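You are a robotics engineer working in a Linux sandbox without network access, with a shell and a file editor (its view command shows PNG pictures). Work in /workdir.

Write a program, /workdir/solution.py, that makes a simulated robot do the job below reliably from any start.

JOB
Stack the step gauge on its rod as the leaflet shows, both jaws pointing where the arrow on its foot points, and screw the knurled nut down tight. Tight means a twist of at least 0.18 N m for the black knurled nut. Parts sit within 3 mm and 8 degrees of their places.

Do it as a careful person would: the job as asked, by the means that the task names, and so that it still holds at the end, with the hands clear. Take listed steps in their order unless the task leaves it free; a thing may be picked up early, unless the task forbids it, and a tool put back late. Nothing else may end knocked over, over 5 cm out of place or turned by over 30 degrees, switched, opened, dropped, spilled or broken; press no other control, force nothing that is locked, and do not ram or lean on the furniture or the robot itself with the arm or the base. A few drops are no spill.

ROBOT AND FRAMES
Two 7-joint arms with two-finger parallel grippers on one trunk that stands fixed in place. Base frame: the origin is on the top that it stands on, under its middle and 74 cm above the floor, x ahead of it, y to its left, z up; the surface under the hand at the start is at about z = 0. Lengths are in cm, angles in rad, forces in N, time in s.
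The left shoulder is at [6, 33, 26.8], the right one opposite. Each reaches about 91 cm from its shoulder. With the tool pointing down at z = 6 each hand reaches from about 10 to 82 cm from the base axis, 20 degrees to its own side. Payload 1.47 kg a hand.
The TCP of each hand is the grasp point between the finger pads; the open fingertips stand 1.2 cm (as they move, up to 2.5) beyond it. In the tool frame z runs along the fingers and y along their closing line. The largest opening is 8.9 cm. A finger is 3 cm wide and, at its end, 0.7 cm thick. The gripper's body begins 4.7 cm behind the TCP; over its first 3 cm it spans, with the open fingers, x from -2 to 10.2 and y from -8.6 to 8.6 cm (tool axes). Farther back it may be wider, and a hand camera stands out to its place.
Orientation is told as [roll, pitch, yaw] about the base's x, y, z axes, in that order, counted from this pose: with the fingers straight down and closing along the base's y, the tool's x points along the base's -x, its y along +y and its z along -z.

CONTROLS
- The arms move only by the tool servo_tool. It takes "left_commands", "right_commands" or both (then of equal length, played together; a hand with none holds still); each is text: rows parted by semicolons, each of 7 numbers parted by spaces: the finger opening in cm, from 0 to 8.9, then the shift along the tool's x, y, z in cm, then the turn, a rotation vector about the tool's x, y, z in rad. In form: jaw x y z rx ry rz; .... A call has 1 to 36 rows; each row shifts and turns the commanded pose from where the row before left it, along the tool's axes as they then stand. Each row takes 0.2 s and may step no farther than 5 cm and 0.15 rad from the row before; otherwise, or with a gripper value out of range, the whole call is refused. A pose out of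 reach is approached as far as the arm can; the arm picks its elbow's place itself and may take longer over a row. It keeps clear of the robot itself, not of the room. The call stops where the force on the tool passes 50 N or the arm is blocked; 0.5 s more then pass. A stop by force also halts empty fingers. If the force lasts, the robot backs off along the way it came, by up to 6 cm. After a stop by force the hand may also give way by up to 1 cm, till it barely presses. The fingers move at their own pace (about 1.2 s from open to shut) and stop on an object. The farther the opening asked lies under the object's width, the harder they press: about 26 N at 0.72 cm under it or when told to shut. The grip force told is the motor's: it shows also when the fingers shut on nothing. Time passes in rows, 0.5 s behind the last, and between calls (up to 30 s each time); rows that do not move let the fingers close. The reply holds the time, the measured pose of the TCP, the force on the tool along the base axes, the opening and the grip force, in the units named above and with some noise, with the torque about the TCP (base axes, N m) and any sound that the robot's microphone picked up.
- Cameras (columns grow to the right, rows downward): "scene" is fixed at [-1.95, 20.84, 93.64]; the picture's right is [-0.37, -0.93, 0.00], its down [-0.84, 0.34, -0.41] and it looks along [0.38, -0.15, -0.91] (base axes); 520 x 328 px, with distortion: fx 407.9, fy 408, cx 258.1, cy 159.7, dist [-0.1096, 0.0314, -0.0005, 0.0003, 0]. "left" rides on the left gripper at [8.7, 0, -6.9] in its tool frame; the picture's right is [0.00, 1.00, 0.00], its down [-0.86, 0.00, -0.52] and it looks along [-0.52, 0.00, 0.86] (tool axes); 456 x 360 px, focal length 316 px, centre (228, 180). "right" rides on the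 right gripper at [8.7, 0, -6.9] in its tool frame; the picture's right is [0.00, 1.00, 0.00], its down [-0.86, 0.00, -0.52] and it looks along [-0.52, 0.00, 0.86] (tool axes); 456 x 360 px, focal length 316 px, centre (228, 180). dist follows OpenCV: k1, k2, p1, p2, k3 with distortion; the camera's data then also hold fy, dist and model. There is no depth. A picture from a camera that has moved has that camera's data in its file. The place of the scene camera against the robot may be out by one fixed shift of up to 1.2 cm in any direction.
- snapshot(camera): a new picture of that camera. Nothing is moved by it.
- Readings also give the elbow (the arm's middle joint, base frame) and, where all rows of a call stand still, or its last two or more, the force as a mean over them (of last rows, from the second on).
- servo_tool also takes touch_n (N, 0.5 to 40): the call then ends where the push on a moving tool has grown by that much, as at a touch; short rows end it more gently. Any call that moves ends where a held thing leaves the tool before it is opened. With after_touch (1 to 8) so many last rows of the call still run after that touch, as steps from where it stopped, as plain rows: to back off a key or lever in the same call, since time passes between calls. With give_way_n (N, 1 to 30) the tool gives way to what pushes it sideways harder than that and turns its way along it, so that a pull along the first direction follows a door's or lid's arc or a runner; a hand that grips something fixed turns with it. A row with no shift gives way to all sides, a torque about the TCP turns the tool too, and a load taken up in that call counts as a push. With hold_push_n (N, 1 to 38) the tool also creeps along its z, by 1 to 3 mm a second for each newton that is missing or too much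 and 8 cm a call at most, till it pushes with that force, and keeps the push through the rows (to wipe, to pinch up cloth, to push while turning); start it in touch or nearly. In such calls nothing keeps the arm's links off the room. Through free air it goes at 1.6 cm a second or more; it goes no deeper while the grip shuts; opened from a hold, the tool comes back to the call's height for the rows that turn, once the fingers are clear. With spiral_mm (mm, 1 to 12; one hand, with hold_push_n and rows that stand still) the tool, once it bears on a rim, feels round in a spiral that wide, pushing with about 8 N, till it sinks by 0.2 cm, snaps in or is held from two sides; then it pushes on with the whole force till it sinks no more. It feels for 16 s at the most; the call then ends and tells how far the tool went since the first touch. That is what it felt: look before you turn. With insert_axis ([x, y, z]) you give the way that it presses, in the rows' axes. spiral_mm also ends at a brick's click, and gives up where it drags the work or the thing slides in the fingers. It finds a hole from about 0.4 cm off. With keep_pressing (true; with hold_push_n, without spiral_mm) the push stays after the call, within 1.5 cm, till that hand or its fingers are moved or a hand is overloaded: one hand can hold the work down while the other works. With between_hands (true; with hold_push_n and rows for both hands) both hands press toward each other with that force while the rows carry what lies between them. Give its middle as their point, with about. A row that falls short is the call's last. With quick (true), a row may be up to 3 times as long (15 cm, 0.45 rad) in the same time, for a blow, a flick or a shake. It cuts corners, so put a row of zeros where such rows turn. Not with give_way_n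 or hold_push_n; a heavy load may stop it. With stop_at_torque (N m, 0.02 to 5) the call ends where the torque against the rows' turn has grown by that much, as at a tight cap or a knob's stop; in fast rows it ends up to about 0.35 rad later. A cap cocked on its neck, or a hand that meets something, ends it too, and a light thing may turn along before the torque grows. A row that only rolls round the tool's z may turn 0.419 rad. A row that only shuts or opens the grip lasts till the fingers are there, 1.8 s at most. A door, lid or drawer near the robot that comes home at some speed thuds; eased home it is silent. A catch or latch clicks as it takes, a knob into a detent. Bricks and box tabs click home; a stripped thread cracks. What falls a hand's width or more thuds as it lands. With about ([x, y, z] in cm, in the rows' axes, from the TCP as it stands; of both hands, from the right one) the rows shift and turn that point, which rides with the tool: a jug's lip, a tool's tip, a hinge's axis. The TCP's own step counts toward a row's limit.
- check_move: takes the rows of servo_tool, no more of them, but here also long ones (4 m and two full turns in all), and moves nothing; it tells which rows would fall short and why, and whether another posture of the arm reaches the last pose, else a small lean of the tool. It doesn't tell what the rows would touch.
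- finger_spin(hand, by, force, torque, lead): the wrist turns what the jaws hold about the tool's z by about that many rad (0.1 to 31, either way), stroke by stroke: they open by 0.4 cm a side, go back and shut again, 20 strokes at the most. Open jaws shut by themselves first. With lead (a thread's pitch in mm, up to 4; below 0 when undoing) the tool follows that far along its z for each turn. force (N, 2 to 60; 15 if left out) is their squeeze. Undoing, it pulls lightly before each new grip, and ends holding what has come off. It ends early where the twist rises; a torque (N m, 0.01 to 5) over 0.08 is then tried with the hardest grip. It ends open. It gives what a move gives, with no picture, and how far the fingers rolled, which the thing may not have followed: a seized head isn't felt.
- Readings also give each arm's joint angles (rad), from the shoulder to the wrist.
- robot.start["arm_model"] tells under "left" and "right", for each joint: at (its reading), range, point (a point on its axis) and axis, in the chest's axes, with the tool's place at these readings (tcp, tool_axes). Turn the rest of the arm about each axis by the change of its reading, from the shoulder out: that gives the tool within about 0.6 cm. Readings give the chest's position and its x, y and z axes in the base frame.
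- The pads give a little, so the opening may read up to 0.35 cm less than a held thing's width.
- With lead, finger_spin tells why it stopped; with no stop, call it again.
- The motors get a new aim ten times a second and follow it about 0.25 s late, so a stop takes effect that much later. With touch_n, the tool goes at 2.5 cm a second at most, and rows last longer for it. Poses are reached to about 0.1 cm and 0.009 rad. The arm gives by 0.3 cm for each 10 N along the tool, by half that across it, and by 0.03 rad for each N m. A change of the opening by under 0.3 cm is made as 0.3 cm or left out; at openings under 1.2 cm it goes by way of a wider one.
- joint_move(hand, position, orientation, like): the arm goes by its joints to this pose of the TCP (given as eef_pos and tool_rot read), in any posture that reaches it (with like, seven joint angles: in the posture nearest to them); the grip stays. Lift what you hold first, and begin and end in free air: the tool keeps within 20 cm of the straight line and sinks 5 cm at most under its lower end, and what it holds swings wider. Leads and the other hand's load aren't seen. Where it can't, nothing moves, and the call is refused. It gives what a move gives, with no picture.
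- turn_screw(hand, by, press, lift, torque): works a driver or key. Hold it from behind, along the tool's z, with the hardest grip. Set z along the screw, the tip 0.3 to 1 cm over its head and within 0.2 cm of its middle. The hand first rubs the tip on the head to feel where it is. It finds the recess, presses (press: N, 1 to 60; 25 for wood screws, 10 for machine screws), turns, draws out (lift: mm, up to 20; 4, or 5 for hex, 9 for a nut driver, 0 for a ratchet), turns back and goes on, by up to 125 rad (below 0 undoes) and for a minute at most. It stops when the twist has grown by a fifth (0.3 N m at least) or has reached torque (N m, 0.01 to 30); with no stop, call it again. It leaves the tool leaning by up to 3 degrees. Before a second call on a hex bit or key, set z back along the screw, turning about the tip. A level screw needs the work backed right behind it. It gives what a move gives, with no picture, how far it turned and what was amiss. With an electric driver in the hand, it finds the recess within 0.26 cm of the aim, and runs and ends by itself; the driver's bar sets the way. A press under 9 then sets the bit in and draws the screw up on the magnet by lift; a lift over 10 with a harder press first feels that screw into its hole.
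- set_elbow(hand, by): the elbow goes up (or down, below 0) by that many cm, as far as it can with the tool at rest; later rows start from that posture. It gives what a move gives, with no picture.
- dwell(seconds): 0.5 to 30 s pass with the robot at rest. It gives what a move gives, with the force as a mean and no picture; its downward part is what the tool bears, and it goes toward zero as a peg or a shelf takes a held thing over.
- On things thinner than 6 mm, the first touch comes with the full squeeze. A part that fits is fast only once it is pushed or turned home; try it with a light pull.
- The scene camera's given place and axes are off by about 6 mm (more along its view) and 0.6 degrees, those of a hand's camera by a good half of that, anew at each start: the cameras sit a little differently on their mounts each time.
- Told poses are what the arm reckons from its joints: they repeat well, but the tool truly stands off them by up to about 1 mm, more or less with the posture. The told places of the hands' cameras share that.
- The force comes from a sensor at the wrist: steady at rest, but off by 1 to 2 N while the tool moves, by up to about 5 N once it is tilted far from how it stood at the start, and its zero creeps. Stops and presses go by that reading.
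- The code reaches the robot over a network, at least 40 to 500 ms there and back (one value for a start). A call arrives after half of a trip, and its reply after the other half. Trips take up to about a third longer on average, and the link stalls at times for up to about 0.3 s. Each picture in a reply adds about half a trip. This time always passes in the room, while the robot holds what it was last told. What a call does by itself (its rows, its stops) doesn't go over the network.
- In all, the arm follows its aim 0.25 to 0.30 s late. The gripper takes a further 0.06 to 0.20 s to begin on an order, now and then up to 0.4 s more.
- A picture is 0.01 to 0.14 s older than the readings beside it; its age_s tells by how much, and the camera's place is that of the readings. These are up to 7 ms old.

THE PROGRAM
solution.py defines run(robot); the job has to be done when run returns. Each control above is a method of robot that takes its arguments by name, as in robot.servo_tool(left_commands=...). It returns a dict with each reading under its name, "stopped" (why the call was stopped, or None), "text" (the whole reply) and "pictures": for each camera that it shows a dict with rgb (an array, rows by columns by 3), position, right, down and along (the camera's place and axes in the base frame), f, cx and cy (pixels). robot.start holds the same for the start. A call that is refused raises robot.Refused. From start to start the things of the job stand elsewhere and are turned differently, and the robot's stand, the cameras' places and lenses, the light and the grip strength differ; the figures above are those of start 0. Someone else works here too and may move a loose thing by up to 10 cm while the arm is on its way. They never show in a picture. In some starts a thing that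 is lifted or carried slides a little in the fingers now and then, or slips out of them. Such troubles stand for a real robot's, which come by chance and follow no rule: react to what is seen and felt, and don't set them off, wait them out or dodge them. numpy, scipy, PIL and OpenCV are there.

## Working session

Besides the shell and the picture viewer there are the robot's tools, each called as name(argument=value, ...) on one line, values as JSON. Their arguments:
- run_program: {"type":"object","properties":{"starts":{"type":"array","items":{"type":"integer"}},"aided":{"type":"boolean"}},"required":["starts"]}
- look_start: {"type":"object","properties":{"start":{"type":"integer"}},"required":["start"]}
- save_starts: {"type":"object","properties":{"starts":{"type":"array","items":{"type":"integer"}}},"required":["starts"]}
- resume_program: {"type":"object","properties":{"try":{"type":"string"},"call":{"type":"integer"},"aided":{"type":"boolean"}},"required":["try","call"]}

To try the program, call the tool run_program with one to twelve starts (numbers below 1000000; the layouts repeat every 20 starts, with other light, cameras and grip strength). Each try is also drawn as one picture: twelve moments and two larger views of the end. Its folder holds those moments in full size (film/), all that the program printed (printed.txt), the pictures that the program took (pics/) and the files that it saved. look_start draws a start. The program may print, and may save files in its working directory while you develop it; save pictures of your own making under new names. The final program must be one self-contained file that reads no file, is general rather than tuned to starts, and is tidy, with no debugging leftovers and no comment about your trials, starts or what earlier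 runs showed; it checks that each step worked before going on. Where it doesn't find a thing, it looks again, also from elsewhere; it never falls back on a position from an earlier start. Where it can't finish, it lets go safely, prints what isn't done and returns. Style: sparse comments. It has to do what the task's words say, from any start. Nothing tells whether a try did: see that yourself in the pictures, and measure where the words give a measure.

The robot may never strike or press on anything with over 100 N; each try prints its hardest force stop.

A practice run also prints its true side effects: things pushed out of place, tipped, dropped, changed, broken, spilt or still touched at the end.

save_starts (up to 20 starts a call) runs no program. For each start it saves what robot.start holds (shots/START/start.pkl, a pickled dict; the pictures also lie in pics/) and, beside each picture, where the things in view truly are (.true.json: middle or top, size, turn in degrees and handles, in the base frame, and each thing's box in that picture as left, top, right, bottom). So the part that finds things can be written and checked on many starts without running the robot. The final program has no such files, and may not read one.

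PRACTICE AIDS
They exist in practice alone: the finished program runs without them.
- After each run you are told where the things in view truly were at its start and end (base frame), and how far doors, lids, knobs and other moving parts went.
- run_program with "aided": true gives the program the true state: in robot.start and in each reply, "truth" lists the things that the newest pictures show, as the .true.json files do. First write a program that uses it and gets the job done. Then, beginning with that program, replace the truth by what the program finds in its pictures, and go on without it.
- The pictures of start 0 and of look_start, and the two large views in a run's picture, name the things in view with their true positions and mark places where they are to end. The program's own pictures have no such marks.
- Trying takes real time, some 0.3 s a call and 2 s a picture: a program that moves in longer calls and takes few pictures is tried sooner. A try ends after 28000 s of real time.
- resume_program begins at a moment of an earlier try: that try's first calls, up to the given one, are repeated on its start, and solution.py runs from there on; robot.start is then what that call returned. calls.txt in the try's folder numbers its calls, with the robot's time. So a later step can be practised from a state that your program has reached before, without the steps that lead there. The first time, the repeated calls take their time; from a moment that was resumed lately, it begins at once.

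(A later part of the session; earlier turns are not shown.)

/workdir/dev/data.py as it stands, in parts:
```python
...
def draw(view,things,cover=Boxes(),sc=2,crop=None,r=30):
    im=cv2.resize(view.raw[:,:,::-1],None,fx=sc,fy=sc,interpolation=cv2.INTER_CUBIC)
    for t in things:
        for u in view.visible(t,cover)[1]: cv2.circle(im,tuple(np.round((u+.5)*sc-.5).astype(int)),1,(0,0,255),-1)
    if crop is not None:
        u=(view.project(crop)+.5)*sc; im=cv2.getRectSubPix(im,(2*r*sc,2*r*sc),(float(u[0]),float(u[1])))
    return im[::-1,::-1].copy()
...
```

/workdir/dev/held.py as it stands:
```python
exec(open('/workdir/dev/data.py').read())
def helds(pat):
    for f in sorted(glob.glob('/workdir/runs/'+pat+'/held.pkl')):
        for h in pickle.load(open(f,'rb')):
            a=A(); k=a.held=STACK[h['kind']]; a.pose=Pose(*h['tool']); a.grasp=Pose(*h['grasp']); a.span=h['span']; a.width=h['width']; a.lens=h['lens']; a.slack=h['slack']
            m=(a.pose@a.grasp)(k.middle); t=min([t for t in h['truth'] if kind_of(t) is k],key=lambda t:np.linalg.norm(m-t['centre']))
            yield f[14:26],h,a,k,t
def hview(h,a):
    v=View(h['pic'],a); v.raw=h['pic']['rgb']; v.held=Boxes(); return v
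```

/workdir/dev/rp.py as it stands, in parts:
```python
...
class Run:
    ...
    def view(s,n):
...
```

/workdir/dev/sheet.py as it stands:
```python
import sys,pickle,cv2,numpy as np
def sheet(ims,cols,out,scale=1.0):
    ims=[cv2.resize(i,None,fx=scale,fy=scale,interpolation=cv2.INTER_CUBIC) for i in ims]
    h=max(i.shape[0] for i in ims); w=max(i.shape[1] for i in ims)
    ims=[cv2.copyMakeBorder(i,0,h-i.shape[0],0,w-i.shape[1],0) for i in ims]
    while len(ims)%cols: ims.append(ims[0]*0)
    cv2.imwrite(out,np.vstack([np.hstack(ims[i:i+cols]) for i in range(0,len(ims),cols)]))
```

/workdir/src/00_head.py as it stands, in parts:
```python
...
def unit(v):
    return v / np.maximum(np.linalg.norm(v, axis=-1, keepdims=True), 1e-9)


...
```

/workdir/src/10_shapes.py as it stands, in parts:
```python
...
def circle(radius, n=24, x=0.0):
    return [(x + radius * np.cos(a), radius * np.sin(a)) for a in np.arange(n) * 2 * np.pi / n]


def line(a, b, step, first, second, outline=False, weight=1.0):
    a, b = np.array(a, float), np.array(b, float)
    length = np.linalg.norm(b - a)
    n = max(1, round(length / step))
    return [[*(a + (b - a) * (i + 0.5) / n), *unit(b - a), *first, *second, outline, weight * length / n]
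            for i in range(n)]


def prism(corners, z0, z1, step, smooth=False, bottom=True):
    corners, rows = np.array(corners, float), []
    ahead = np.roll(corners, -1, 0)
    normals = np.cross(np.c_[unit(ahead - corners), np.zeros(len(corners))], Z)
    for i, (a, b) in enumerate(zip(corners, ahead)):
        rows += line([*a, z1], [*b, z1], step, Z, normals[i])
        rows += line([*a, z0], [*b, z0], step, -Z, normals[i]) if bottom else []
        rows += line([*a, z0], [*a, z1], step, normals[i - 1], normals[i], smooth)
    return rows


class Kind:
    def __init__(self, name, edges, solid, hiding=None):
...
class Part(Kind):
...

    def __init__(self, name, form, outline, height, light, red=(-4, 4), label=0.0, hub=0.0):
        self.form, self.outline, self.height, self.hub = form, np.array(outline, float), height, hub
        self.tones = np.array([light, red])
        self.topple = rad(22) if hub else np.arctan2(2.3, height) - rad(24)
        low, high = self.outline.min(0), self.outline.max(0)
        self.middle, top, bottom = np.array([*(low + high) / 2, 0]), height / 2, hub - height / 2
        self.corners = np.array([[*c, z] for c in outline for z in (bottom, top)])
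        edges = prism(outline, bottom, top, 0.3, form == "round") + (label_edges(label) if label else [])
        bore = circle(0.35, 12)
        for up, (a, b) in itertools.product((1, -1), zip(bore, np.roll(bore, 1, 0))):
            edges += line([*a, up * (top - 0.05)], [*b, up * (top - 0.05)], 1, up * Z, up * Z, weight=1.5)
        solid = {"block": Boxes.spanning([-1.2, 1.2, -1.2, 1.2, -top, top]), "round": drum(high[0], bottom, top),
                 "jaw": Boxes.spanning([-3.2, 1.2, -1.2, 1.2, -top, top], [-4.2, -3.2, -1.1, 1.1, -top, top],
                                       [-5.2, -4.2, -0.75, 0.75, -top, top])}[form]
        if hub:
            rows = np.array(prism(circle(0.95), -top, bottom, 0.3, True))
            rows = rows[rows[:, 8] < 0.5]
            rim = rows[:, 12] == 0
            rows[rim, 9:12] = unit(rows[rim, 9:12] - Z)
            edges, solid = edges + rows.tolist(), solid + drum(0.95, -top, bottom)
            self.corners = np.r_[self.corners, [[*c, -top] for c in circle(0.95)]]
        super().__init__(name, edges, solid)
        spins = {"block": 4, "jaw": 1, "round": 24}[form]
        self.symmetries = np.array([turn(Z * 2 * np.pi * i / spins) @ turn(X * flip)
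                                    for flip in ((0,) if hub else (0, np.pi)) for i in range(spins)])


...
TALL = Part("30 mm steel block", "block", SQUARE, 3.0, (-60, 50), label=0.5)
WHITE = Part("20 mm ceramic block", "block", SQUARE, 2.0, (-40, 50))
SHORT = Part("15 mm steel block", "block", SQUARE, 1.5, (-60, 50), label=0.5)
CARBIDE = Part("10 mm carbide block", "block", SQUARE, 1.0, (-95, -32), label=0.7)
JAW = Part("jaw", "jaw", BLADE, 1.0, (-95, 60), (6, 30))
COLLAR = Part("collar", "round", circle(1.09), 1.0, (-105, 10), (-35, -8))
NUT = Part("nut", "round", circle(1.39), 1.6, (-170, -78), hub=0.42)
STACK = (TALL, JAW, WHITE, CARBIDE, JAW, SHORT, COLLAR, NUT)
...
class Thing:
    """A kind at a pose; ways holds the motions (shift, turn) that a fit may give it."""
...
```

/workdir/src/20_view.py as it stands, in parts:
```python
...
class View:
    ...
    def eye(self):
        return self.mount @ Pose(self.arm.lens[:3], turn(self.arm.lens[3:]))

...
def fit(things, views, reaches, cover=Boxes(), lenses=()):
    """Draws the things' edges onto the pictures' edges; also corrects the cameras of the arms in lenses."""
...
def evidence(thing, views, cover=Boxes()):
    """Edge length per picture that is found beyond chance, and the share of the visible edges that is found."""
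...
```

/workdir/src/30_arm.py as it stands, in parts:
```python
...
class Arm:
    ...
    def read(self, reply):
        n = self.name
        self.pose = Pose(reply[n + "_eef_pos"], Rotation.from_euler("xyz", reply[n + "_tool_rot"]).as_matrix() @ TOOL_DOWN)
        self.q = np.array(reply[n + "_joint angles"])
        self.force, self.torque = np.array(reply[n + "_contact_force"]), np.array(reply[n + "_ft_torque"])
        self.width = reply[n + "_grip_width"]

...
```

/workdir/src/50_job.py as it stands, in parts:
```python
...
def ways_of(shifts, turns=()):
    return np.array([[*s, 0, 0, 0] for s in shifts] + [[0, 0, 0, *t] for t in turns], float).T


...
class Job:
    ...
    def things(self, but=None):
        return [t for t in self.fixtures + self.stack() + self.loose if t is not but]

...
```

```bash
cd /workdir; cat dev/t_shape.py dev/data.py dev/t_one.py dev/t_parts.py dev/t_fix.py dev/t_plan.py dev/pics.py dev/lg.sh; ls runs | tail -30; ls runs/013_start100; python3 dev/sm.py 013
```

```text
exec(open('/workdir/dev/t_one.py').read())
KINDS=[TALL,WHITE,SHORT,CARBIDE,JAW,COLLAR,NUT,FOOT,BOARD]
NP=3
H=np.zeros((len(KINDS)*NP,)*2); g=np.zeros(len(H))
for f in FILES[int(sys.argv[1])::2]:
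    if f[-12:-9] in('108','110'): continue
    T,V,th=scene(f); _,_,P=world(f[-12:-9]); arms=list({v.arm.name:v.arm for v in V}.values())
    for p in P:
        R=laid_flat(p.kind,p.pose.R)
        if np.linalg.norm(turn_of(R@p.pose.R.T))<.1 and abs(p.pose(p.kind.corners)[:,2].min()-ground(th[1:3],p.middle))<.4: p.pose=standing(p.kind,R,p.middle,ground(th[1:3],p.middle))
        else: p.ways=FREE
    things=th[:3]+P
    fit(things,V,(3,2,2,1.5),lenses=arms)
    ends=np.cumsum([0]+[t.ways.shape[1] for t in things]+[6,6]); n=ends[-1]; rows=[];gaps=[];ws=[]
    for (i,t),view in itertools.product(enumerate(things),V):
        E=t.kind.edges; pts,uv,nor,ln=view.trace(E,t.pose.R,t.pose.p); cover=hiders(things[:i]+things[i+1:])
        if not isinstance(t.kind,Part): cover=cover+hiders([t]).grown(-.04)
        k=ln>.01; k[k]=view.shows(pts[k],cover)
        k&=(E[:,6:9]!=E[:,9:12]).any(1)
        if k.sum()<3: continue
        E,pts,uv,nor,ln=E[k],pts[k],uv[k],nor[k],ln[k]
        gap,clear=view.offsets(uv,nor,2); eye=view.eye; q=(pts-eye.p)@eye.R
        a=np.c_[nor,-(nor*q[:,:2]).sum(1)/q[:,2]]*view.f/q[:,2:]; b=a@eye.R.T
        J=np.zeros((len(uv),n+len(H))); J[:,ends[i]:ends[i+1]]=np.c_[b,np.cross(pts-t.pose.p,b)]@t.ways
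        kk=len(things)+arms.index(view.arm); J[:,ends[kk]:ends[kk+1]]=np.c_[-a,np.cross(a,q)]
        n1,n2=E[:,6:9]@t.pose.R.T,E[:,9:12]@t.pose.R.T; d=(n1+n2)/(1+(n1*n2).sum(1))[:,None]
        s=unit(eye.p-pts); out=((n1*s).sum(1)>0)!=((n2*s).sum(1)>0); low=(d[:,2]<-.5)
        c=n+KINDS.index(t.kind)*NP
        J[:,c]=(b*d).sum(1)*(out&~low); J[:,c+1]=(b*d).sum(1)*(out&low); J[:,c+2]=(b*d).sum(1)*~out
        rows.append(J); gaps.append(gap); ws.append(clear*np.minimum(ln,.4)/(1+(gap/1.0)**2))
    J,gap,w=np.concatenate(rows),np.concatenate(gaps),np.concatenate(ws); AA=J.T*w@J+np.eye(n+len(H))*1e-2; B=J.T@(w*gap)
    S=AA[n:,:n]@np.linalg.inv(AA[:n,:n]); H+=AA[n:,n:]-S@AA[:n,n:]; g+=B[n:]-S@B[:n]
    x=np.linalg.solve(AA,B); print(f[-12:-9],[a.lens[:3]-0 for a in arms],x[ends[-3]:ends[-3]+3],x[ends[-2]:ends[-2]+3],flush=True)
x=np.linalg.solve(H+np.eye(len(H)),g).reshape(-1,NP); np.set_printoptions(precision=3)
for k,r in zip(KINDS,x): print('%-8s'%k.name[:8],r)
exec(open('/workdir/dev/load.py').read())
class A: pass
def load(f):
    d=pickle.load(open(f,'rb')); arms={h:A() for h in HANDS}
    for h,a in arms.items(): a.lens=np.zeros(6); a.lens_weight=LENS_WEIGHT; a.name=h; a.held=None
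    V=[]
    for v in d['views']:
        a=arms[v['hand']]; a.pose=Pose(*v['tool']); a.width=v['width']; w=View(v['pic'],a); w.tag=v['tag']; w.raw=v['pic']['rgb']; V.append(w)
    return d['truth'],V,list(arms.values())
def draw(view,things,cover=Boxes(),sc=2,crop=None,r=30):
    im=cv2.resize(view.raw[:,:,::-1],None,fx=sc,fy=sc,interpolation=cv2.INTER_CUBIC)
    for t in things:
        for u in view.visible(t,cover)[1]: cv2.circle(im,tuple(np.round((u+.5)*sc-.5).astype(int)),1,(0,0,255),-1)
    if crop is not None:
        u=(view.project(crop)+.5)*sc; im=cv2.getRectSubPix(im,(2*r*sc,2*r*sc),(float(u[0]),float(u[1])))
    return im[::-1,::-1].copy()
FILES=sorted(glob.glob('/workdir/runs/00[56]*/data.pkl'))
FIX=pickle.load(open('/workdir/dev/fix.pkl','rb')) if glob.glob('/workdir/dev/fix.pkl') else {}
def scene(f):
    T,V,arms=load(f)
    for a,l in zip(arms,FIX[f]['lens']): a.lens=l
    K={k.name:k for k in (FOOT,BOARD,LEAFLET)}
    return T,V,[Thing(K[n],Pose(p,R)) for n,p,R in FIX[f]['things']]
def kind_of(t):
    for w,k in (('tall',TALL),('white',WHITE),('short',SHORT),('carbide',CARBIDE),('jaw',JAW),('collar',COLLAR),('nut',NUT)):
        if w in t['name']: return k
exec(open('/workdir/dev/data.py').read())
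PP={**pickle.load(open('/workdir/dev/parts0.pkl','rb')),**pickle.load(open('/workdir/dev/parts1.pkl','rb'))}
K={k.name:k for k in (FOOT,BOARD,LEAFLET)}
def world(n):
    f=[f for f in FILES if f[-12:-9]==str(n)][0]
    return f,[Thing(K[n],Pose(p,R)) for n,p,R in FIX[f]['things']],[Thing(STACK[i],Pose(p,R)) for i,p,R,_ in PP[f]]
exec(open('/workdir/dev/data.py').read())
for f in FILES[int(sys.argv[1])::2]:
    T,V,th=scene(f); W=[v for v in V if v.tag in('over','side')]
    t0=time.time(); P=find_parts(STACK,W,th); dt=time.time()-t0
    print(f[-12:-9],'found',len(P),'%.1fs'%dt)
    for p in P:
        c=[(i,t) for i,t in enumerate(T) if kind_of(t) is p.kind]
        if not c: print(f[-12:-9],p.kind.name[:8],'no truth',p.middle,'%.1f'%p.score); continue
        i,t=min(c,key=lambda c:np.linalg.norm(p.middle-c[1]['centre']))
        tt=t['tilt'] if p.kind is NUT else min(t['tilt'],180-t['tilt'])
        C=[v for v in V if v.tag=='part%d'%i]; oth=th+[q for q in P if q is not p]; spot=np.r_[p.middle[:2],1.8]
        o=read_spot(spot,[JAW] if p.kind is JAW else set(STACK)-{JAW},best_views(C+W,spot,oth),oth); q=o[p.kind]; riv=sorted([g for g in o.values() if g is not q],key=lambda g:-g.score)[:1]
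        bad=lambda p:np.linalg.norm(p.middle-t['centre'])>.3 or abs(np.degrees(p.tilt)-tt)>8
        print(f[-12:-9],'%-8s'%p.kind.name[:8],'t%3d'%tt,'%3d'%np.degrees(p.tilt),p.middle-t['centre'],'%.1f'%p.score,'BAD'*int(bad(p)),'|','%3d'%np.degrees(q.tilt),'F'*(q.ways is FREE),q.middle-t['centre'],'%.1f %.2f'%(q.score,q.share),'BAD'*int(bad(q)),*['%s %.1f'%(g.kind.name[:8],g.score)+' CLOSE'*int(g.score>q.score-1.5) for g in riv])
exec(open('/workdir/dev/data.py').read())
out={}
for f in FILES:
    t0=time.time(); T,V,arms=load(f); t1=time.time(); over=[v for v in V if v.tag=='over']
    foot=find_fixture(FOOT,over,np.arange(14,46),np.arange(-24,25),rad(np.arange(0,360,6)))
    leaf=find_fixture(LEAFLET,over,np.arange(32,58),np.arange(-28,29),rad(np.arange(-110,-69,2)))
    boards=find_boards(over,[foot,leaf])
    t2=time.time()
    th=[foot]+boards[:2]
    s='%s %.1f %.1f'%(f[-12:-9],t1-t0,t2-t1)+' scores '+str([round(float(t.score),1) for t in [foot,leaf]+boards])
    fit(th,[v for v in V if v.tag in('over','side','foot')],(10,8,6,4,3,2,2),lenses=arms)
    for t in th+[leaf]:
        p=t.pose([0,9.65,0]) if t.kind is LEAFLET else t.pose.p
        g=min([g for g in T if t.kind.name in g['name']],key=lambda g:np.linalg.norm(p[:2]-g['centre'][:2])); m=90 if t.kind is BOARD else 360
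        s+=' | %s %.1f'%(p[:2]-g['centre'][:2],(np.degrees(heading(t.pose.R[:,0]))-g['yaw']+m/2)%m-m/2)
    print(s,*[a.lens[:3] for a in arms])
    out[f]=dict(things=[(t.kind.name,t.pose.p,t.pose.R) for t in th+[leaf]],lens=[a.lens for a in arms])
pickle.dump(out,open('/workdir/dev/fix.pkl','wb'))
exec(open('/workdir/dev/t_one.py').read())
class R_: pass
for f in FILES[int(sys.argv[1])::2]:
    r=R_(); r.start=pickle.load(open(f,'rb'))['start']
    _,th,loose=world(f[-12:-9]); placed=[]; z=2; line=''
    for kind in STACK:
        t=[t for t in loose if t.kind is kind][0]; loose.remove(t)
        seat=th[0].pose@Pose([0,0,z+kind.height/2]); z+=kind.height; worst=2; s=''; t0=time.time()
        for step in range(4):
            oth=th+loose+placed; rig=Rig(r,lambda:solids(oth))
            pl=Planner(rig,kind,oth,seat,worst); m=next(pl.picks(t),None)
            if m is None: s+=' NONE'; break
            grip,a=m; arm=a.arm; g=Pose(grip.p,grip.R).inverse(); arm.grasp=g; arm.span=float(grip.width); arm.pose=a.tool
            b=next(pl.places(arm),None)
            if b is None: s+=' NOPLACE'; break
            P=b.tool@g
            s+=' | t%d %s w%.1f/%.1f %d>%d '%(np.degrees(t.tilt),arm.name[0],grip.width,grip.span,round(np.degrees(pitch(a.tool.R))),round(np.degrees(pitch(b.tool.R))))+('M' if b.mounts else '%s t%d dz%.1f'%(P.p[:2].round(),np.degrees(Thing(kind,P).tilt),P(kind.corners)[:,2].min()-ground(th[1:3],P.p)))
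            if b.mounts: break
            t=Thing(kind,standing(kind,laid_flat(kind,P.R),P(kind.middle),ground(th[1:3],P(kind.middle)))); worst=round(t.tilt/(np.pi/2))-1
        if step or 'M' not in s or time.time()-t0>6 or ' t0 ' not in s: print(f[-12:-9],'%-7s'%kind.name[:7],s,'%.0fs'%(time.time()-t0),flush=True)
        placed.append(Thing(kind,seat))
import cv2,glob,sys,re
sys.path.insert(0,'/workdir/dev')
from sheet import sheet
d=sys.argv[1]; d=d if '/' in d else glob.glob('/workdir/runs/'+d+'*')[0]
ns=[int(m) for m in re.findall(r'#(\d+) snapshot',open(d+'/log.txt').read())]
fs=[f for f in sorted(glob.glob(d+'/pics/*.png'),key=lambda f:int(f.split('/')[-1].split('_')[0])) if not f.split('/')[-1].startswith('000')]
want=[int(a) for a in sys.argv[2:]]
ims=[cv2.putText(cv2.imread(fs[ns.index(n)]),str(n),(5,20),0,.7,(0,0,255),2) for n in want]
sheet(ims,min(3,len(ims)),'/workdir/v/a.png',1.3 if len(ims)>2 else 1.8)
#!/bin/bash
# lg.sh RUN from-pattern n
f=$(ls -d /workdir/runs/$1*)/log.txt
awk -v p="$2" -v n="${3:-40}" '$0~p&&!s{s=1} s&&n-->0' $f | grep -v "snapshot" | cut -c1-${4:-190}
006_start105
006_start106
006_start107
006_start108
006_start109
006_start110
006_start111
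006_start112
006_start114
006_start118
007_start0
008_start0
009_start105
009_start115
009_start116
009_start119
010_start115
011_start105
011_start113
011_start115
011_start116
011_start117
011_start119
012_start113
013_start100
013_start105
013_start113
013_start116
013_start117
013_start119
calls.txt
film
film.png
held.pkl
log.txt
pics
printed.txt
solution.py
world.pkl
100 SURVEY | 30L60 Mx2 s ok | jawR0 !#111[jaw is not in fingers] SURVEY | jawR0. | 20L20. | 10L0 M Rx2 s ok | jawR0 L0 L10 L-10 | jawR0. | 15L0. | collarR0 SLID#461 M sx2 (-0.49 0.27) | nutR4 M NUT reached 0.7100017274442809 END 7 37.518386591
105 SURVEY | 30L20. | jawL0 !#120[fingers missed jaw] SURVEY | jawR0. | 20L20. | 10L0 M SLID#290 s (-0.27 0.07) | jawR10. | 15L0. | collarR40 !#458[fingers met something on way to collar] SURVEY | collarL0 Rx6 | collarR10 SLID#531 L60 | collarR0 SLID#554 M sx2 (-0.46 0.36) | nutR0 SLID#617 M NUT reached 1.5221517300396776 END 7 49.184634713
113 SURVEY | 30L20. | jawR0. | 20L20 !#173[20 mm ceramic block is not where it was] SURVEY | 20L20. | 10L0. | jawR8. | 15L0 M SLID#394 s (-0.30 0.09) | collarR0 SLID#442 M sx2 (-0.44 0.29) | nutR0 M SLID#508 s NUT reached 1.5681480470645965 END 7 39.791300276
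116 SURVEY | 30L20 M sx12 (-0.01 0.73) | jawL0x3 | jawR20 L20 | jawR0 M !#240[foot is not where it was] M !#246[foot is not where it was] L0 | jawL0 M !#280[foot is not where it was] M !#286[foot is not where it was] L0 | jawL0 M !#317[foot is not where it was] M !#323[foot is not where it was] L0 | jawR0 M !#356[foot is not where it was] M !#362[foot is not where it was] L0 | jawL0 M !#396[foot is not where it was] END 1 26.858383212
117 SURVEY !#47[30 mm steel block is not where it was] SURVEY | 30L20. | jawR0. | 20R60 | 20L-30 L60 | 20L20 SLID#261 M SLID#268 s (-0.24 0.07) | 10L0 | 10L-10 SLID#318 M sx2 (-0.28 0.37) | jawR0. | 15L60x2 L-10 | 15L0. | collarL0 SLID#529 M sx2 (0.21 0.18) | nutR40 SLID#606 L-20 Rx5 SLID#616 | nutR0 L0 | nutR0 L0 | nutR0 L0 | nutR0 L0 | nutR0 L0 | nutR0 L0 | nutR0 L0 | nutR0 L0x2 L60 L50 L60 L50 L0 L-10 L10 L0 L-20 L20 L-10 L10 L-30 L30 L-20 L20 L40 L-30 L30 L40 !#771[no place for nut was found] L0x2 L60 L50 L60 L50 L0 L-10 L10 L0 L-20 L20 L-10 L10 L-30 L30 L-20 L20 L-30 L40 L30 L40 !#775[no plac ... 60 L50 L0 L-10 L10 L0 L-20 L20 L-10 L10 L-30 L30 L-20 L20 L40 L-30 L30 L40 !#784[no place for nut was found] L0x2 L60 L50 L60 L50 L0 L-10 L10 L0 L-20 L20 L-10 L10 L-30 L30 L-20 L20 L40 L-30 L30 L40 !#787[no place for nut was found] END 7 67.016063632
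119 SURVEY | 30L20. | jawR0. | 20L20. | 10L0. | jawR0 M SLID#268 s (-0.38 0.31) | 15L0. SURVEY | collarR0 SLID#415 M (-0.47 0.26) | nutL0 M NUT reached 0.6098070142785286 END 7 33.640455349
```

```bash
cd /workdir; export OMP_NUM_THREADS=1 OPENBLAS_NUM_THREADS=1; cat > dev/t_bevel.py <<'E'
exec(open('/workdir/dev/held.py').read())
import copy
D=[(n,h,a,k,t,hview(h,a)) for n,h,a,k,t in helds('013*')]
def var(k,b,bore,rr=0):
    q=copy.copy(k); E=k.edges.copy(); real=(E[:,6:9]!=E[:,9:12]).any(1)&(E[:,12]==0)
    E[real,:3]-=b*(E[real,6:9]+E[real,9:12])
    bo=(np.hypot(E[:,0],E[:,1])<.5); E[bo,:2]*=bore/.35; E[bo,2]=np.sign(E[bo,2])*(k.height/2-(.05 if bore<.4 else .01))
    if rr: E[~bo,:2]*=1+rr/np.hypot(E[~bo,0],E[~bo,1])[:,None]
    q.edges=E; return q
for k in (TALL,WHITE,SHORT,CARBIDE,JAW,COLLAR,NUT):
  for b,bore in ((0,.35),(0,.42),(.02,.42),(.04,.42),(.06,.42)):
    q=var(k,b,bore); out=[]
    for n,h,a,kk,t,v in D:
        if kk is not k: continue
        tool=a.pose; th=Thing(q,tool@a.grasp,ways_of(tool.R.T,[tool.R[:,1]])); fit([th],[v],(8,6,4,3,2,1.5)); s,sh=evidence(th,[v])
        ray=unit(th.middle-v.eye.p); e=th.middle-t['centre']
        if sh>.5: out.append((e@ray,e@np.cross(ray,tool.R[:,1]),sh))
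    out=np.array(out); print('%-7s'%k.name[:7],b,bore,len(out),'median',np.median(out,0),'sd',out.std(0))
E
python3 dev/t_bevel.py
```

```text
30 mm s 0 0.35 18 median [ 0.16 -0.03  0.84] sd [0.1  0.07 0.06]
30 mm s 0 0.42 18 median [ 0.12 -0.02  0.82] sd [0.16 0.08 0.05]
30 mm s 0.02 0.42 18 median [-0.08 -0.02  0.83] sd [0.15 0.08 0.05]
30 mm s 0.04 0.42 18 median [-0.21 -0.01  0.85] sd [0.15 0.08 0.05]
30 mm s 0.06 0.42 18 median [-0.32 -0.02  0.85] sd [0.16 0.08 0.05]
20 mm c 0 0.35 17 median [ 0.13 -0.03  0.87] sd [0.2  0.08 0.08]
20 mm c 0 0.42 17 median [ 0.08 -0.03  0.83] sd [0.25 0.07 0.07]
20 mm c 0.02 0.42 17 median [-0.14 -0.03  0.83] sd [0.19 0.07 0.09]
20 mm c 0.04 0.42 17 median [-0.35 -0.06  0.83] sd [0.15 0.07 0.08]
20 mm c 0.06 0.42 17 median [-0.45 -0.06  0.82] sd [0.17 0.08 0.09]
15 mm s 0 0.35 17 median [ 0.26 -0.03  0.84] sd [0.29 0.09 0.07]
15 mm s 0 0.42 17 median [ 0.24 -0.03  0.87] sd [0.26 0.09 0.06]
15 mm s 0.02 0.42 17 median [-0.01 -0.03  0.88] sd [0.25 0.09 0.07]
15 mm s 0.04 0.42 17 median [-0.24 -0.03  0.88] sd [0.25 0.09 0.06]
15 mm s 0.06 0.42 17 median [-0.45 -0.03  0.86] sd [0.25 0.09 0.06]
10 mm c 0 0.35 15 median [ 0.29 -0.08  0.77] sd [0.07 0.08 0.04]
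10 mm c 0 0.42 15 median [ 0.22 -0.07  0.8 ] sd [0.08 0.08 0.06]
10 mm c 0.02 0.42 15 median [-0.03 -0.07  0.83] sd [0.07 0.08 0.05]
10 mm c 0.04 0.42 15 median [-0.23 -0.06  0.85] sd [0.09 0.08 0.05]
10 mm c 0.06 0.42 15 median [-0.41 -0.06  0.84] sd [0.14 0.08 0.04]
jaw     0 0.35 60 median [ 0.16 -0.04  0.83] sd [0.1  0.06 0.04]
jaw     0 0.42 60 median [ 0.14 -0.04  0.87] sd [0.1  0.06 0.04]
jaw     0.02 0.42 60 median [-0.08 -0.03  0.86] sd [0.1  0.07 0.04]
jaw     0.04 0.42 60 median [-0.27 -0.02  0.86] sd [0.11 0.07 0.05]
jaw     0.06 0.42 60 median [-0.47 -0.01  0.85] sd [0.11 0.07 0.06]
collar  0 0.35 17 median [ 0.53 -0.07  0.83] sd [0.12 0.03 0.03]
collar  0 0.42 17 median [ 0.47 -0.06  0.87] sd [0.12 0.03 0.03]
collar  0.02 0.42 17 median [ 0.21 -0.06  0.87] sd [0.11 0.03 0.04]
collar  0.04 0.42 17 median [-0.08 -0.06  0.86] sd [0.11 0.03 0.03]
collar  0.06 0.42 17 median [-0.39 -0.06  0.82] sd [0.09 0.04 0.03]
nut     0 0.35 33 median [ 0.24 -0.09  0.81] sd [0.1  0.08 0.05]
nut     0 0.42 33 median [ 0.21 -0.09  0.84] sd [0.1  0.07 0.06]
nut     0.02 0.42 33 median [ 0.01 -0.08  0.84] sd [0.11 0.07 0.05]
nut     0.04 0.42 34 median [-0.21 -0.08  0.83] sd [0.16 0.08 0.07]
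nut     0.06 0.42 34 median [-0.42 -0.08  0.78] sd [0.2  0.07 0.06]
```

```bash
cd /workdir; export OMP_NUM_THREADS=1 OPENBLAS_NUM_THREADS=1; python3 - <<'E'
import re
f='src/10_shapes.py'; s=open(f).read()
s=s.replace('''def prism(corners, z0, z1, step, smooth=False, bottom=True):''','''def prism(corners, z0, z1, step, smooth=False, bottom=True, bevel=0.0):''')
s=s.replace('''        rows += line([*a, z0], [*a, z1], step, normals[i - 1], normals[i], smooth)
    return rows
''','''        rows += line([*a, z0], [*a, z1], step, normals[i - 1], normals[i], smooth)
    rows = np.array(rows)
    rows[:, :3] -= bevel * (rows[:, 6:9] + rows[:, 9:12]) * (1 - rows[:, 12:13])
    return rows.tolist()
''')
s=s.replace("label=0.0, hub=0.0):","label=0.0, hub=0.0, bevel=0.016):")
s=s.replace('''edges = prism(outline, bottom, top, 0.3, form == "round") +''','''edges = prism(outline, bottom, top, 0.3, form == "round", bevel=bevel) +''')
s=s.replace("bore = circle(0.35, 12)","bore = circle(0.41, 12)").replace("line([*a, up * (top - 0.05)], [*b, up * (top - 0.05)], 1,","line([*a, up * top], [*b, up * top], 1,")
s=s.replace("(-105, 10), (-35, -8))","(-105, 10), (-35, -8), bevel=0.034)").replace("hub=0.42)","hub=0.42, bevel=0.02)")
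open(f,'w').write(s)
E
grep -n "fixtures\|lens\|survey\|foot" runs/013_start116/log.txt | head -30; grep -c snapshot runs/013_start116/log.txt; grep snapshot runs/013_start116/log.txt | head -16 | tr '\n' ' '
```

```text
10:fixtures [11.5, 66.2, 1.4, 2.2]
40:lens [array([-0.44,  0.08, -0.81]), array([ 0.17, -0.08, -0.63])]
41:survey foot err [-0.13  0.87 -0.  ] yaw -0.01 t0.0 score 11.5 0.00
42:survey jaw err [0.09 0.04 0.  ] t0.0/0.0 score 13.3 0.80
43:survey jaw err [0.07 0.04 0.  ] t0.0/0.0 score 13.6 0.83
44:survey 30 mm s err [ 0.01 -0.05  0.  ] t0.0/0.0 score 10.4 0.74
45:survey collar err [0.06 0.05 0.  ] t0.0/180.0 score 8.0 0.89
46:survey 20 mm c err [-0.07  0.02  0.  ] t0.0/0.0 score 10.2 0.85
47:survey 10 mm c err [-0.05  0.05  0.  ] t0.0/0.0 score 10.1 0.80
48:survey nut err [0.06 0.02 0.  ] t0.0/0.0 score 9.2 0.85
49:survey 15 mm s err [-0.    0.03  0.  ] t90.0/90.0 score 6.2 0.64
86:foot1 foot err [ 0.78 -0.02  0.28] yaw -0.25 t0.0 score 0.0 0.00 0.5000511310788034
87:foot foot err [0.79 0.06 0.29] yaw 0.11 t0.0 score 11.5 0.00
93:foot1 foot err [0.78 0.   0.28] yaw -0.12 t0.0 score 0.0 0.00 0.49017676077532396
94:foot foot err [0.78 0.06 0.28] yaw 0.14 t0.0 score 11.5 0.00
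334:probe F [-0.1  0.6  2.8] T [ 0.08 -0.01  0.02] part-foot [0.  0.  3.7] tilt 0 foot [27.9, -9.2, 7.3] 13.0 0
411:foot1 foot err [ 0.26 -0.7   0.  ] yaw 7.89 t0.0 score 0.0 0.00 0.2774618132094124
412:TROUBLE the foot is not where it was
426:foot1 foot err [ 0.13 -0.74  0.  ] yaw 8.58 t0.0 score 0.0 0.00 0.27602952057107183
427:TROUBLE the foot is not where it was
479:foot1 foot err [ 0.15 -0.91 -0.  ] yaw -4.01 t0.0 score 0.0 0.00 0.3421199715946578
480:TROUBLE the foot is not where it was
494:foot1 foot err [ 0.22 -0.89 -0.  ] yaw -3.79 t0.0 score 0.0 0.00 0.34301359560279643
495:TROUBLE the foot is not where it was
544:foot1 foot err [ 0.34 -0.9   0.  ] yaw -4.40 t0.0 score 0.0 0.00 0.34598721163295343
545:TROUBLE the foot is not where it was
559:foot1 foot err [ 0.24 -0.91 -0.  ] yaw -4.10 t0.0 score 0.0 0.00 0.3385112154193553
560:TROUBLE the foot is not where it was
611:foot1 foot err [ 0.18 -0.75  0.  ] yaw 8.44 t0.0 score 0.0 0.00 0.275134625324818
612:TROUBLE the foot is not where it was
67
  #6 snapshot right   #9 snapshot left   #11 snapshot left   #13 snapshot left   #15 snapshot left   #17 snapshot left   #20 snapshot left   #22 snapshot left   #27 snapshot right   #29 snapshot right   #31 snapshot right   #33 snapshot right   #36 snapshot right   #38 snapshot right   #45 snapshot left   #49 snapshot left 
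```

```bash
cd /workdir; export OMP_NUM_THREADS=1 OPENBLAS_NUM_THREADS=1; cat > /tmp/a.py <<'E'
exec(open('/workdir/dev/rp.py').read())
sys.path.insert(0,'/workdir/dev')
from sheet import sheet
r=Run('013_start116'); V=[r.view(n) for n in r.ns[:14]]
foot=r.things[0]
sheet([draw(V[i],[foot],sc=1) for i in (0,1,6,7,12,13)],3,'/workdir/v/a.png',1.2)
E
python3 /tmp/a.py
```

```text
(no output)
```

View /workdir/v/a.png

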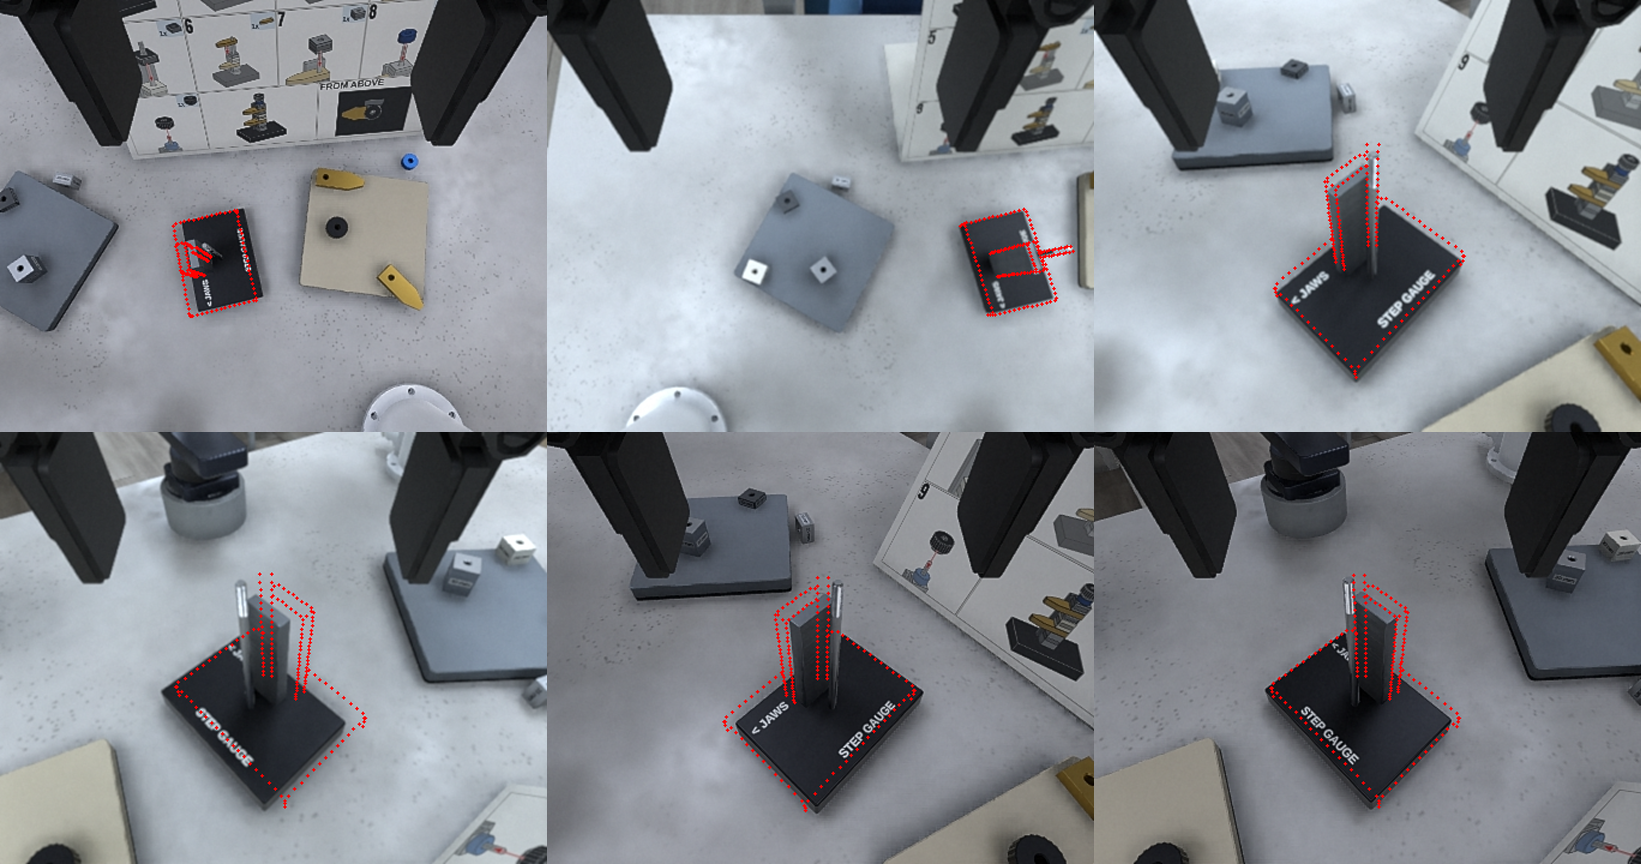

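```bash
cd /workdir; for s in 100 105 119; do grep -A40 "^NUT reached" runs/013_start$s/log.txt | grep "finge\|^probe\|NUT" | grep -v "^left\|^right\|^The\|^time" | cut -c1-250; done; grep -h REFUSED runs/013*/log.txt | cut -c1-330 | awk 'NR%3==1'; grep -B12 "fingers met" runs/013_start105/log.txt | cut -c1-200
```

```text
NUT reached 0.7100017274442809
probe F [ 0.5  0.2 -0.6] T [-0.03 -0.1   0.01] part-foot [-0.1  0.  14.2] tilt 0 foot [34.2, 10.4, 7.3] -112.0 0
  #550 936s finge r [34.23, 10.37, 16.28] [0.005, -0.002, 2.587] F [-0.5, 0.5, 0.1] T [-0.07, -0.08, 0.01] w 4.21 0.1  {'fingers rolled': 6.301, 'strokes': 3} 
fingers rolled: 6.301
probe F [-0.4  0.4  0.1] T [-0.06 -0.06  0.01] part-foot [ 0.  0. 14.] tilt 0 foot [34.2, 10.4, 7.3] -112.0 0
  #553 989s finge r [34.21, 10.36, 16.14] [0.004, -0.005, 2.56] F [-0.6, 0.3, -0.1] T [-0.04, -0.1, 0.0] w 4.21 0.0  {'fingers rolled': 12.601, 'strokes': 5} 
NUT reached 1.5221517300396776
probe F [-0.9 -1.2  4.7] T [-0.02 -0.04 -0.01] part-foot [-0.3  0.  15.4] tilt 1 foot [26.1, 4.4, 7.3] 124.0 0
  #640 926s finge r [26.05, 4.43, 16.61] [0.005, 0.01, 2.704] F [0.1, 0.2, -0.2] T [-0.05, 0.02, -0.01] w 4.16 0.0  {'fingers rolled': 6.301, 'strokes': 3} 
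fingers rolled: 6.301
probe F [ 0.1  0.1 -0.3] T [-0.04  0.01 -0.01] part-foot [ 0.   0.  14.1] tilt 0 foot [26.1, 4.4, 7.3] 124.0 0
  #643 978s finge r [26.14, 4.4, 16.4] [0.019, 0.014, 2.667] F [-0.1, 0.1, 0.1] T [-0.04, -0.02, -0.01] w 4.16 0.1  {'fingers rolled': 12.601, 'strokes': 5} 
NUT reached 0.6098070142785286
probe F [ 1.8 -0.9 -1.8] T [ 0.04 -0.06  0.03] part-foot [ 0.   0.  14.1] tilt 0 foot [35.5, -6.0, 7.3] 14.0 0
  #499 780s finge l [35.45, -5.97, 15.84] [0.0, 0.0, -0.511] F [0.3, -0.2, -0.4] T [0.04, 0.05, 0.01] w 4.12 0.0  {'fingers rolled': 6.283, 'strokes': 3} 
fingers rolled: 6.283
probe F [ 0.3 -0.2 -0.4] T [0.04 0.05 0.01] part-foot [ 0.  0. 14.] tilt 0 foot [35.5, -6.0, 7.3] 14.0 0
  #502 842s finge l [35.44, -5.96, 15.6] [0.016, 0.007, 2.601] F [0.0, -0.5, -0.2] T [0.06, 0.0, 0.02] w 4.12 0.1  {'fingers rolled': 12.601, 'strokes': 6} 
  REFUSED joint_move left it found no way there; nothing moved {'position': [40.887, 17.523, 23.647], 'like': [1.469, 0.039, -1.16, 1.974, 0.174, 1.543, 1.477]} from [2.187, 0.518, -2.285, 1.909, 0.382, 1.59, 2.62]
  REFUSED joint_move left it found no way there; nothing moved {'position': [23.565, -22.217, 23.0], 'like': [0.698, 0.462, 0.716, 1.541, -0.312, 1.256, -1.774]} from [0.284, 0.22, 0.539, 1.689, -0.239, 1.323, -1.703]
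  REFUSED joint_move left it found no way there; nothing moved {'position': [23.565, -22.217, 29.0], 'like': [0.704, 0.453, 0.75, 1.385, -0.306, 1.422, -1.785]} from [0.581, 0.4, 0.723, 1.44, -0.298, 1.422, -1.766]
  REFUSED joint_move right it found no way there; nothing moved {'position': [29.485, -22.866, 9.342], 'like': [-1.167, -0.1, 1.389, 2.498, 0.309, 1.258, 0.05]} from [-1.323, 0.307, 1.703, 2.419, 0.084, 1.466, -1.138]
  REFUSED joint_move right it found no way there; nothing moved {'position': [32.672, -23.38, 14.035], 'like': [-1.214, -0.132, 1.362, 2.347, 0.315, 1.428, 1.248]} from [-1.417, 0.251, 1.737, 2.267, 0.152, 1.621, 0.613]
inspect collar err [ 0.05 -0.02 -0.01] t90.0/90.0 score 5.0 0.78 2 {}
pick collar right lean 40 [0.52 1.96 0.71] 2.18 2.18
  #450 629s servo r [26.3, -22.37, 9.33] [0.002, 0.218, -0.016] F [0.3, -0.3, -0.3] T [0.02, 0.07, -0.02] w 3.01 0.1   
  #451 631s joint r [26.27, -22.37, 22.98] [0.002, 0.215, -0.016] F [0.4, -0.2, -0.5] T [0.03, 0.1, -0.01] w 3.01 0.1   dq 0.00
  #452 633s joint r [23.63, -27.52, 13.6] [-0.67, 0.579, -0.431] F [0.7, 0.8, -1.2] T [-0.17, 0.23, 0.04] w 3.01 0.1   dq 0.06
  #453 635s joint r [25.5, -22.42, 23.07] [0.002, 0.695, -0.086] F [0.1, -0.1, -0.9] T [0.01, 0.14, -0.03] w 3.01 0.0   dq 0.10
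  #454 636s joint r [25.49, -22.41, 9.15] [0.004, 0.7, -0.085] F [0.4, 0.1, -0.9] T [-0.01, 0.16, 0.0] w 3.01 0.1   dq 0.08
  #455 snapshot right
hover collar err [ 0.04 -0.02 -0.01] t90.0/90.0 score 4.4 0.73 (3.0857362972702, 0.6938538194203141)
  #456 638s servo r [25.48, -22.5, 9.16] [0.093, 0.693, -0.028] F [0.3, -0.2, -1.0] T [0.04, 0.17, -0.02] w 3.01 0.0   
  #457 641s servo r [25.38, -22.56, 3.58] [0.087, 0.693, -0.031] F [0.2, 0.2, -0.5] T [0.02, 0.15, -0.01] w 3.01 0.0 stopped in row 15 (right hand): the force on the tool changed by as much as was ask
  #458 643s servo r [25.49, -22.46, 9.1] [0.092, 0.697, -0.021] F [0.4, -0.3, -1.2] T [0.06, 0.19, -0.04] w 3.01 0.0   
TROUBLE the fingers met something on the way to the collar
```

```bash
cd /workdir; grep -h "finge " runs/013_start{100,105,119,113}/log.txt | cut -c1-290; grep -h "^foot1" runs/013*/log.txt | awk '{print substr($NF,1,3)}' | sort | uniq -c | tr '\n' ' '; grep -h "^fixtures" runs/013*/log.txt | tr '\n' ' '
```

```text
  #550 936s finge r [34.23, 10.37, 16.28] [0.005, -0.002, 2.587] F [-0.5, 0.5, 0.1] T [-0.07, -0.08, 0.01] w 4.21 0.1  {'fingers rolled': 6.301, 'strokes': 3} 
  #553 989s finge r [34.21, 10.36, 16.14] [0.004, -0.005, 2.56] F [-0.6, 0.3, -0.1] T [-0.04, -0.1, 0.0] w 4.21 0.0  {'fingers rolled': 12.601, 'strokes': 5} 
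  #556 1053s finge r [34.24, 10.33, 15.81] [0.009, -0.012, 1.501] F [-0.1, 0.5, 0.3] T [-0.06, 0.0, -0.01] w 4.21 0.1  {'fingers rolled': 16.755, 'strokes': 6} 
  #559 1080s finge r [34.24, 10.34, 15.77] [-0.005, -0.019, 2.473] F [-0.5, 0.4, 0.1] T [-0.06, -0.06, 0.0] w 4.24 0.1 the twist at the wrist rose to the torque asked for {'fingers rolled': 2.321, 'strokes': 3} 
  #640 926s finge r [26.05, 4.43, 16.61] [0.005, 0.01, 2.704] F [0.1, 0.2, -0.2] T [-0.05, 0.02, -0.01] w 4.16 0.0  {'fingers rolled': 6.301, 'strokes': 3} 
  #643 978s finge r [26.14, 4.4, 16.4] [0.019, 0.014, 2.667] F [-0.1, 0.1, 0.1] T [-0.04, -0.02, -0.01] w 4.16 0.1  {'fingers rolled': 12.601, 'strokes': 5} 
  #646 1043s finge r [26.11, 4.42, 16.07] [-0.009, 0.021, 1.618] F [0.0, -0.2, 0.0] T [0.0, 0.01, -0.01] w 4.16 0.1  {'fingers rolled': 16.755, 'strokes': 6} 
  #649 1090s finge r [26.07, 4.42, 15.87] [0.018, -0.01, -2.307] F [-0.3, 0.2, 0.1] T [-0.04, -0.03, -0.01] w 4.16 0.0 the twist at the wrist rose to the torque asked for {'fingers rolled': 6.58, 'strokes': 5} 
  #499 780s finge l [35.45, -5.97, 15.84] [0.0, 0.0, -0.511] F [0.3, -0.2, -0.4] T [0.04, 0.05, 0.01] w 4.12 0.0  {'fingers rolled': 6.283, 'strokes': 3} 
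  #502 842s finge l [35.44, -5.96, 15.6] [0.016, 0.007, 2.601] F [0.0, -0.5, -0.2] T [0.06, 0.0, 0.02] w 4.12 0.1  {'fingers rolled': 12.601, 'strokes': 6} 
  #505 908s finge l [35.57, -6.05, 15.27] [-0.016, -0.008, -0.548] F [0.0, -0.6, -0.5] T [0.09, 0.01, 0.01] w 4.12 0.0  {'fingers rolled': 18.85, 'strokes': 7} 
  #508 934s finge l [35.64, -6.01, 15.22] [0.011, -0.005, 2.981] F [-0.1, -0.3, -0.5] T [0.04, -0.01, 0.02] w 4.12 0.0 the twist at the wrist rose to the torque asked for {'fingers rolled': 0.454, 'strokes': 2} 
  #527 732s finge r [34.24, -2.3, 16.82] [0.002, 0.025, -1.737] F [-0.2, 1.2, 0.3] T [-0.07, -0.05, 0.0] w 0.53 27.4 the grip shut on nothing {'fingers rolled': 0.0, 'strokes': 0} 
  #530 797s finge r [34.3, -1.98, 16.66] [0.004, -0.026, 1.112] F [-0.4, 0.4, 0.1] T [-0.07, -0.07, -0.02] w 1.28 0.1  {'fingers rolled': 9.617, 'strokes': 9} 
  #533 858s finge r [34.31, -2.17, 16.74] [-0.007, -0.025, 1.279] F [-0.3, 0.4, 0.0] T [-0.07, -0.07, -0.01] w 1.28 0.0  {'fingers rolled': 15.533, 'strokes': 6} 
  #536 937s finge r [34.24, -1.96, 16.54] [-0.019, -0.014, 2.278] F [-0.5, 0.3, 0.0] T [-0.04, -0.09, -0.01] w 1.28 0.1 it turns too hard, or the strokes slip, at about 0.08 N m {'fingers rolled': 14.102, 'strokes': 9} 
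      4 0.2       5 0.3       1 0.4       1 0.5       3 0.7      39 0.8      36 0.9 fixtures [20.5, 60.3, 1.5, 1.7] fixtures [30.5, 64.3, 1.5, 2.0] fixtures [19.8, 61.4, 1.3, 2.1] fixtures [34.2, 72.7, 1.5, 1.7] fixtures [28.5, 72.1, 1.5, 2.4] fixtures [29.2, 66.8, 1.4, 2.0] fixtures [28.7, 70.5, 1.4, 2.1] fixtures [11.5, 66.2, 1.4, 2.2] fixtures [30.7, 67.1, 1.6, 2.2] fixtures [30.9, 68.3, 1.5, 2.2] fixtures [33.5, 63.5, 1.5, 0.7] fixtures [24.8, 73.9, 1.6, 2.1] 
```

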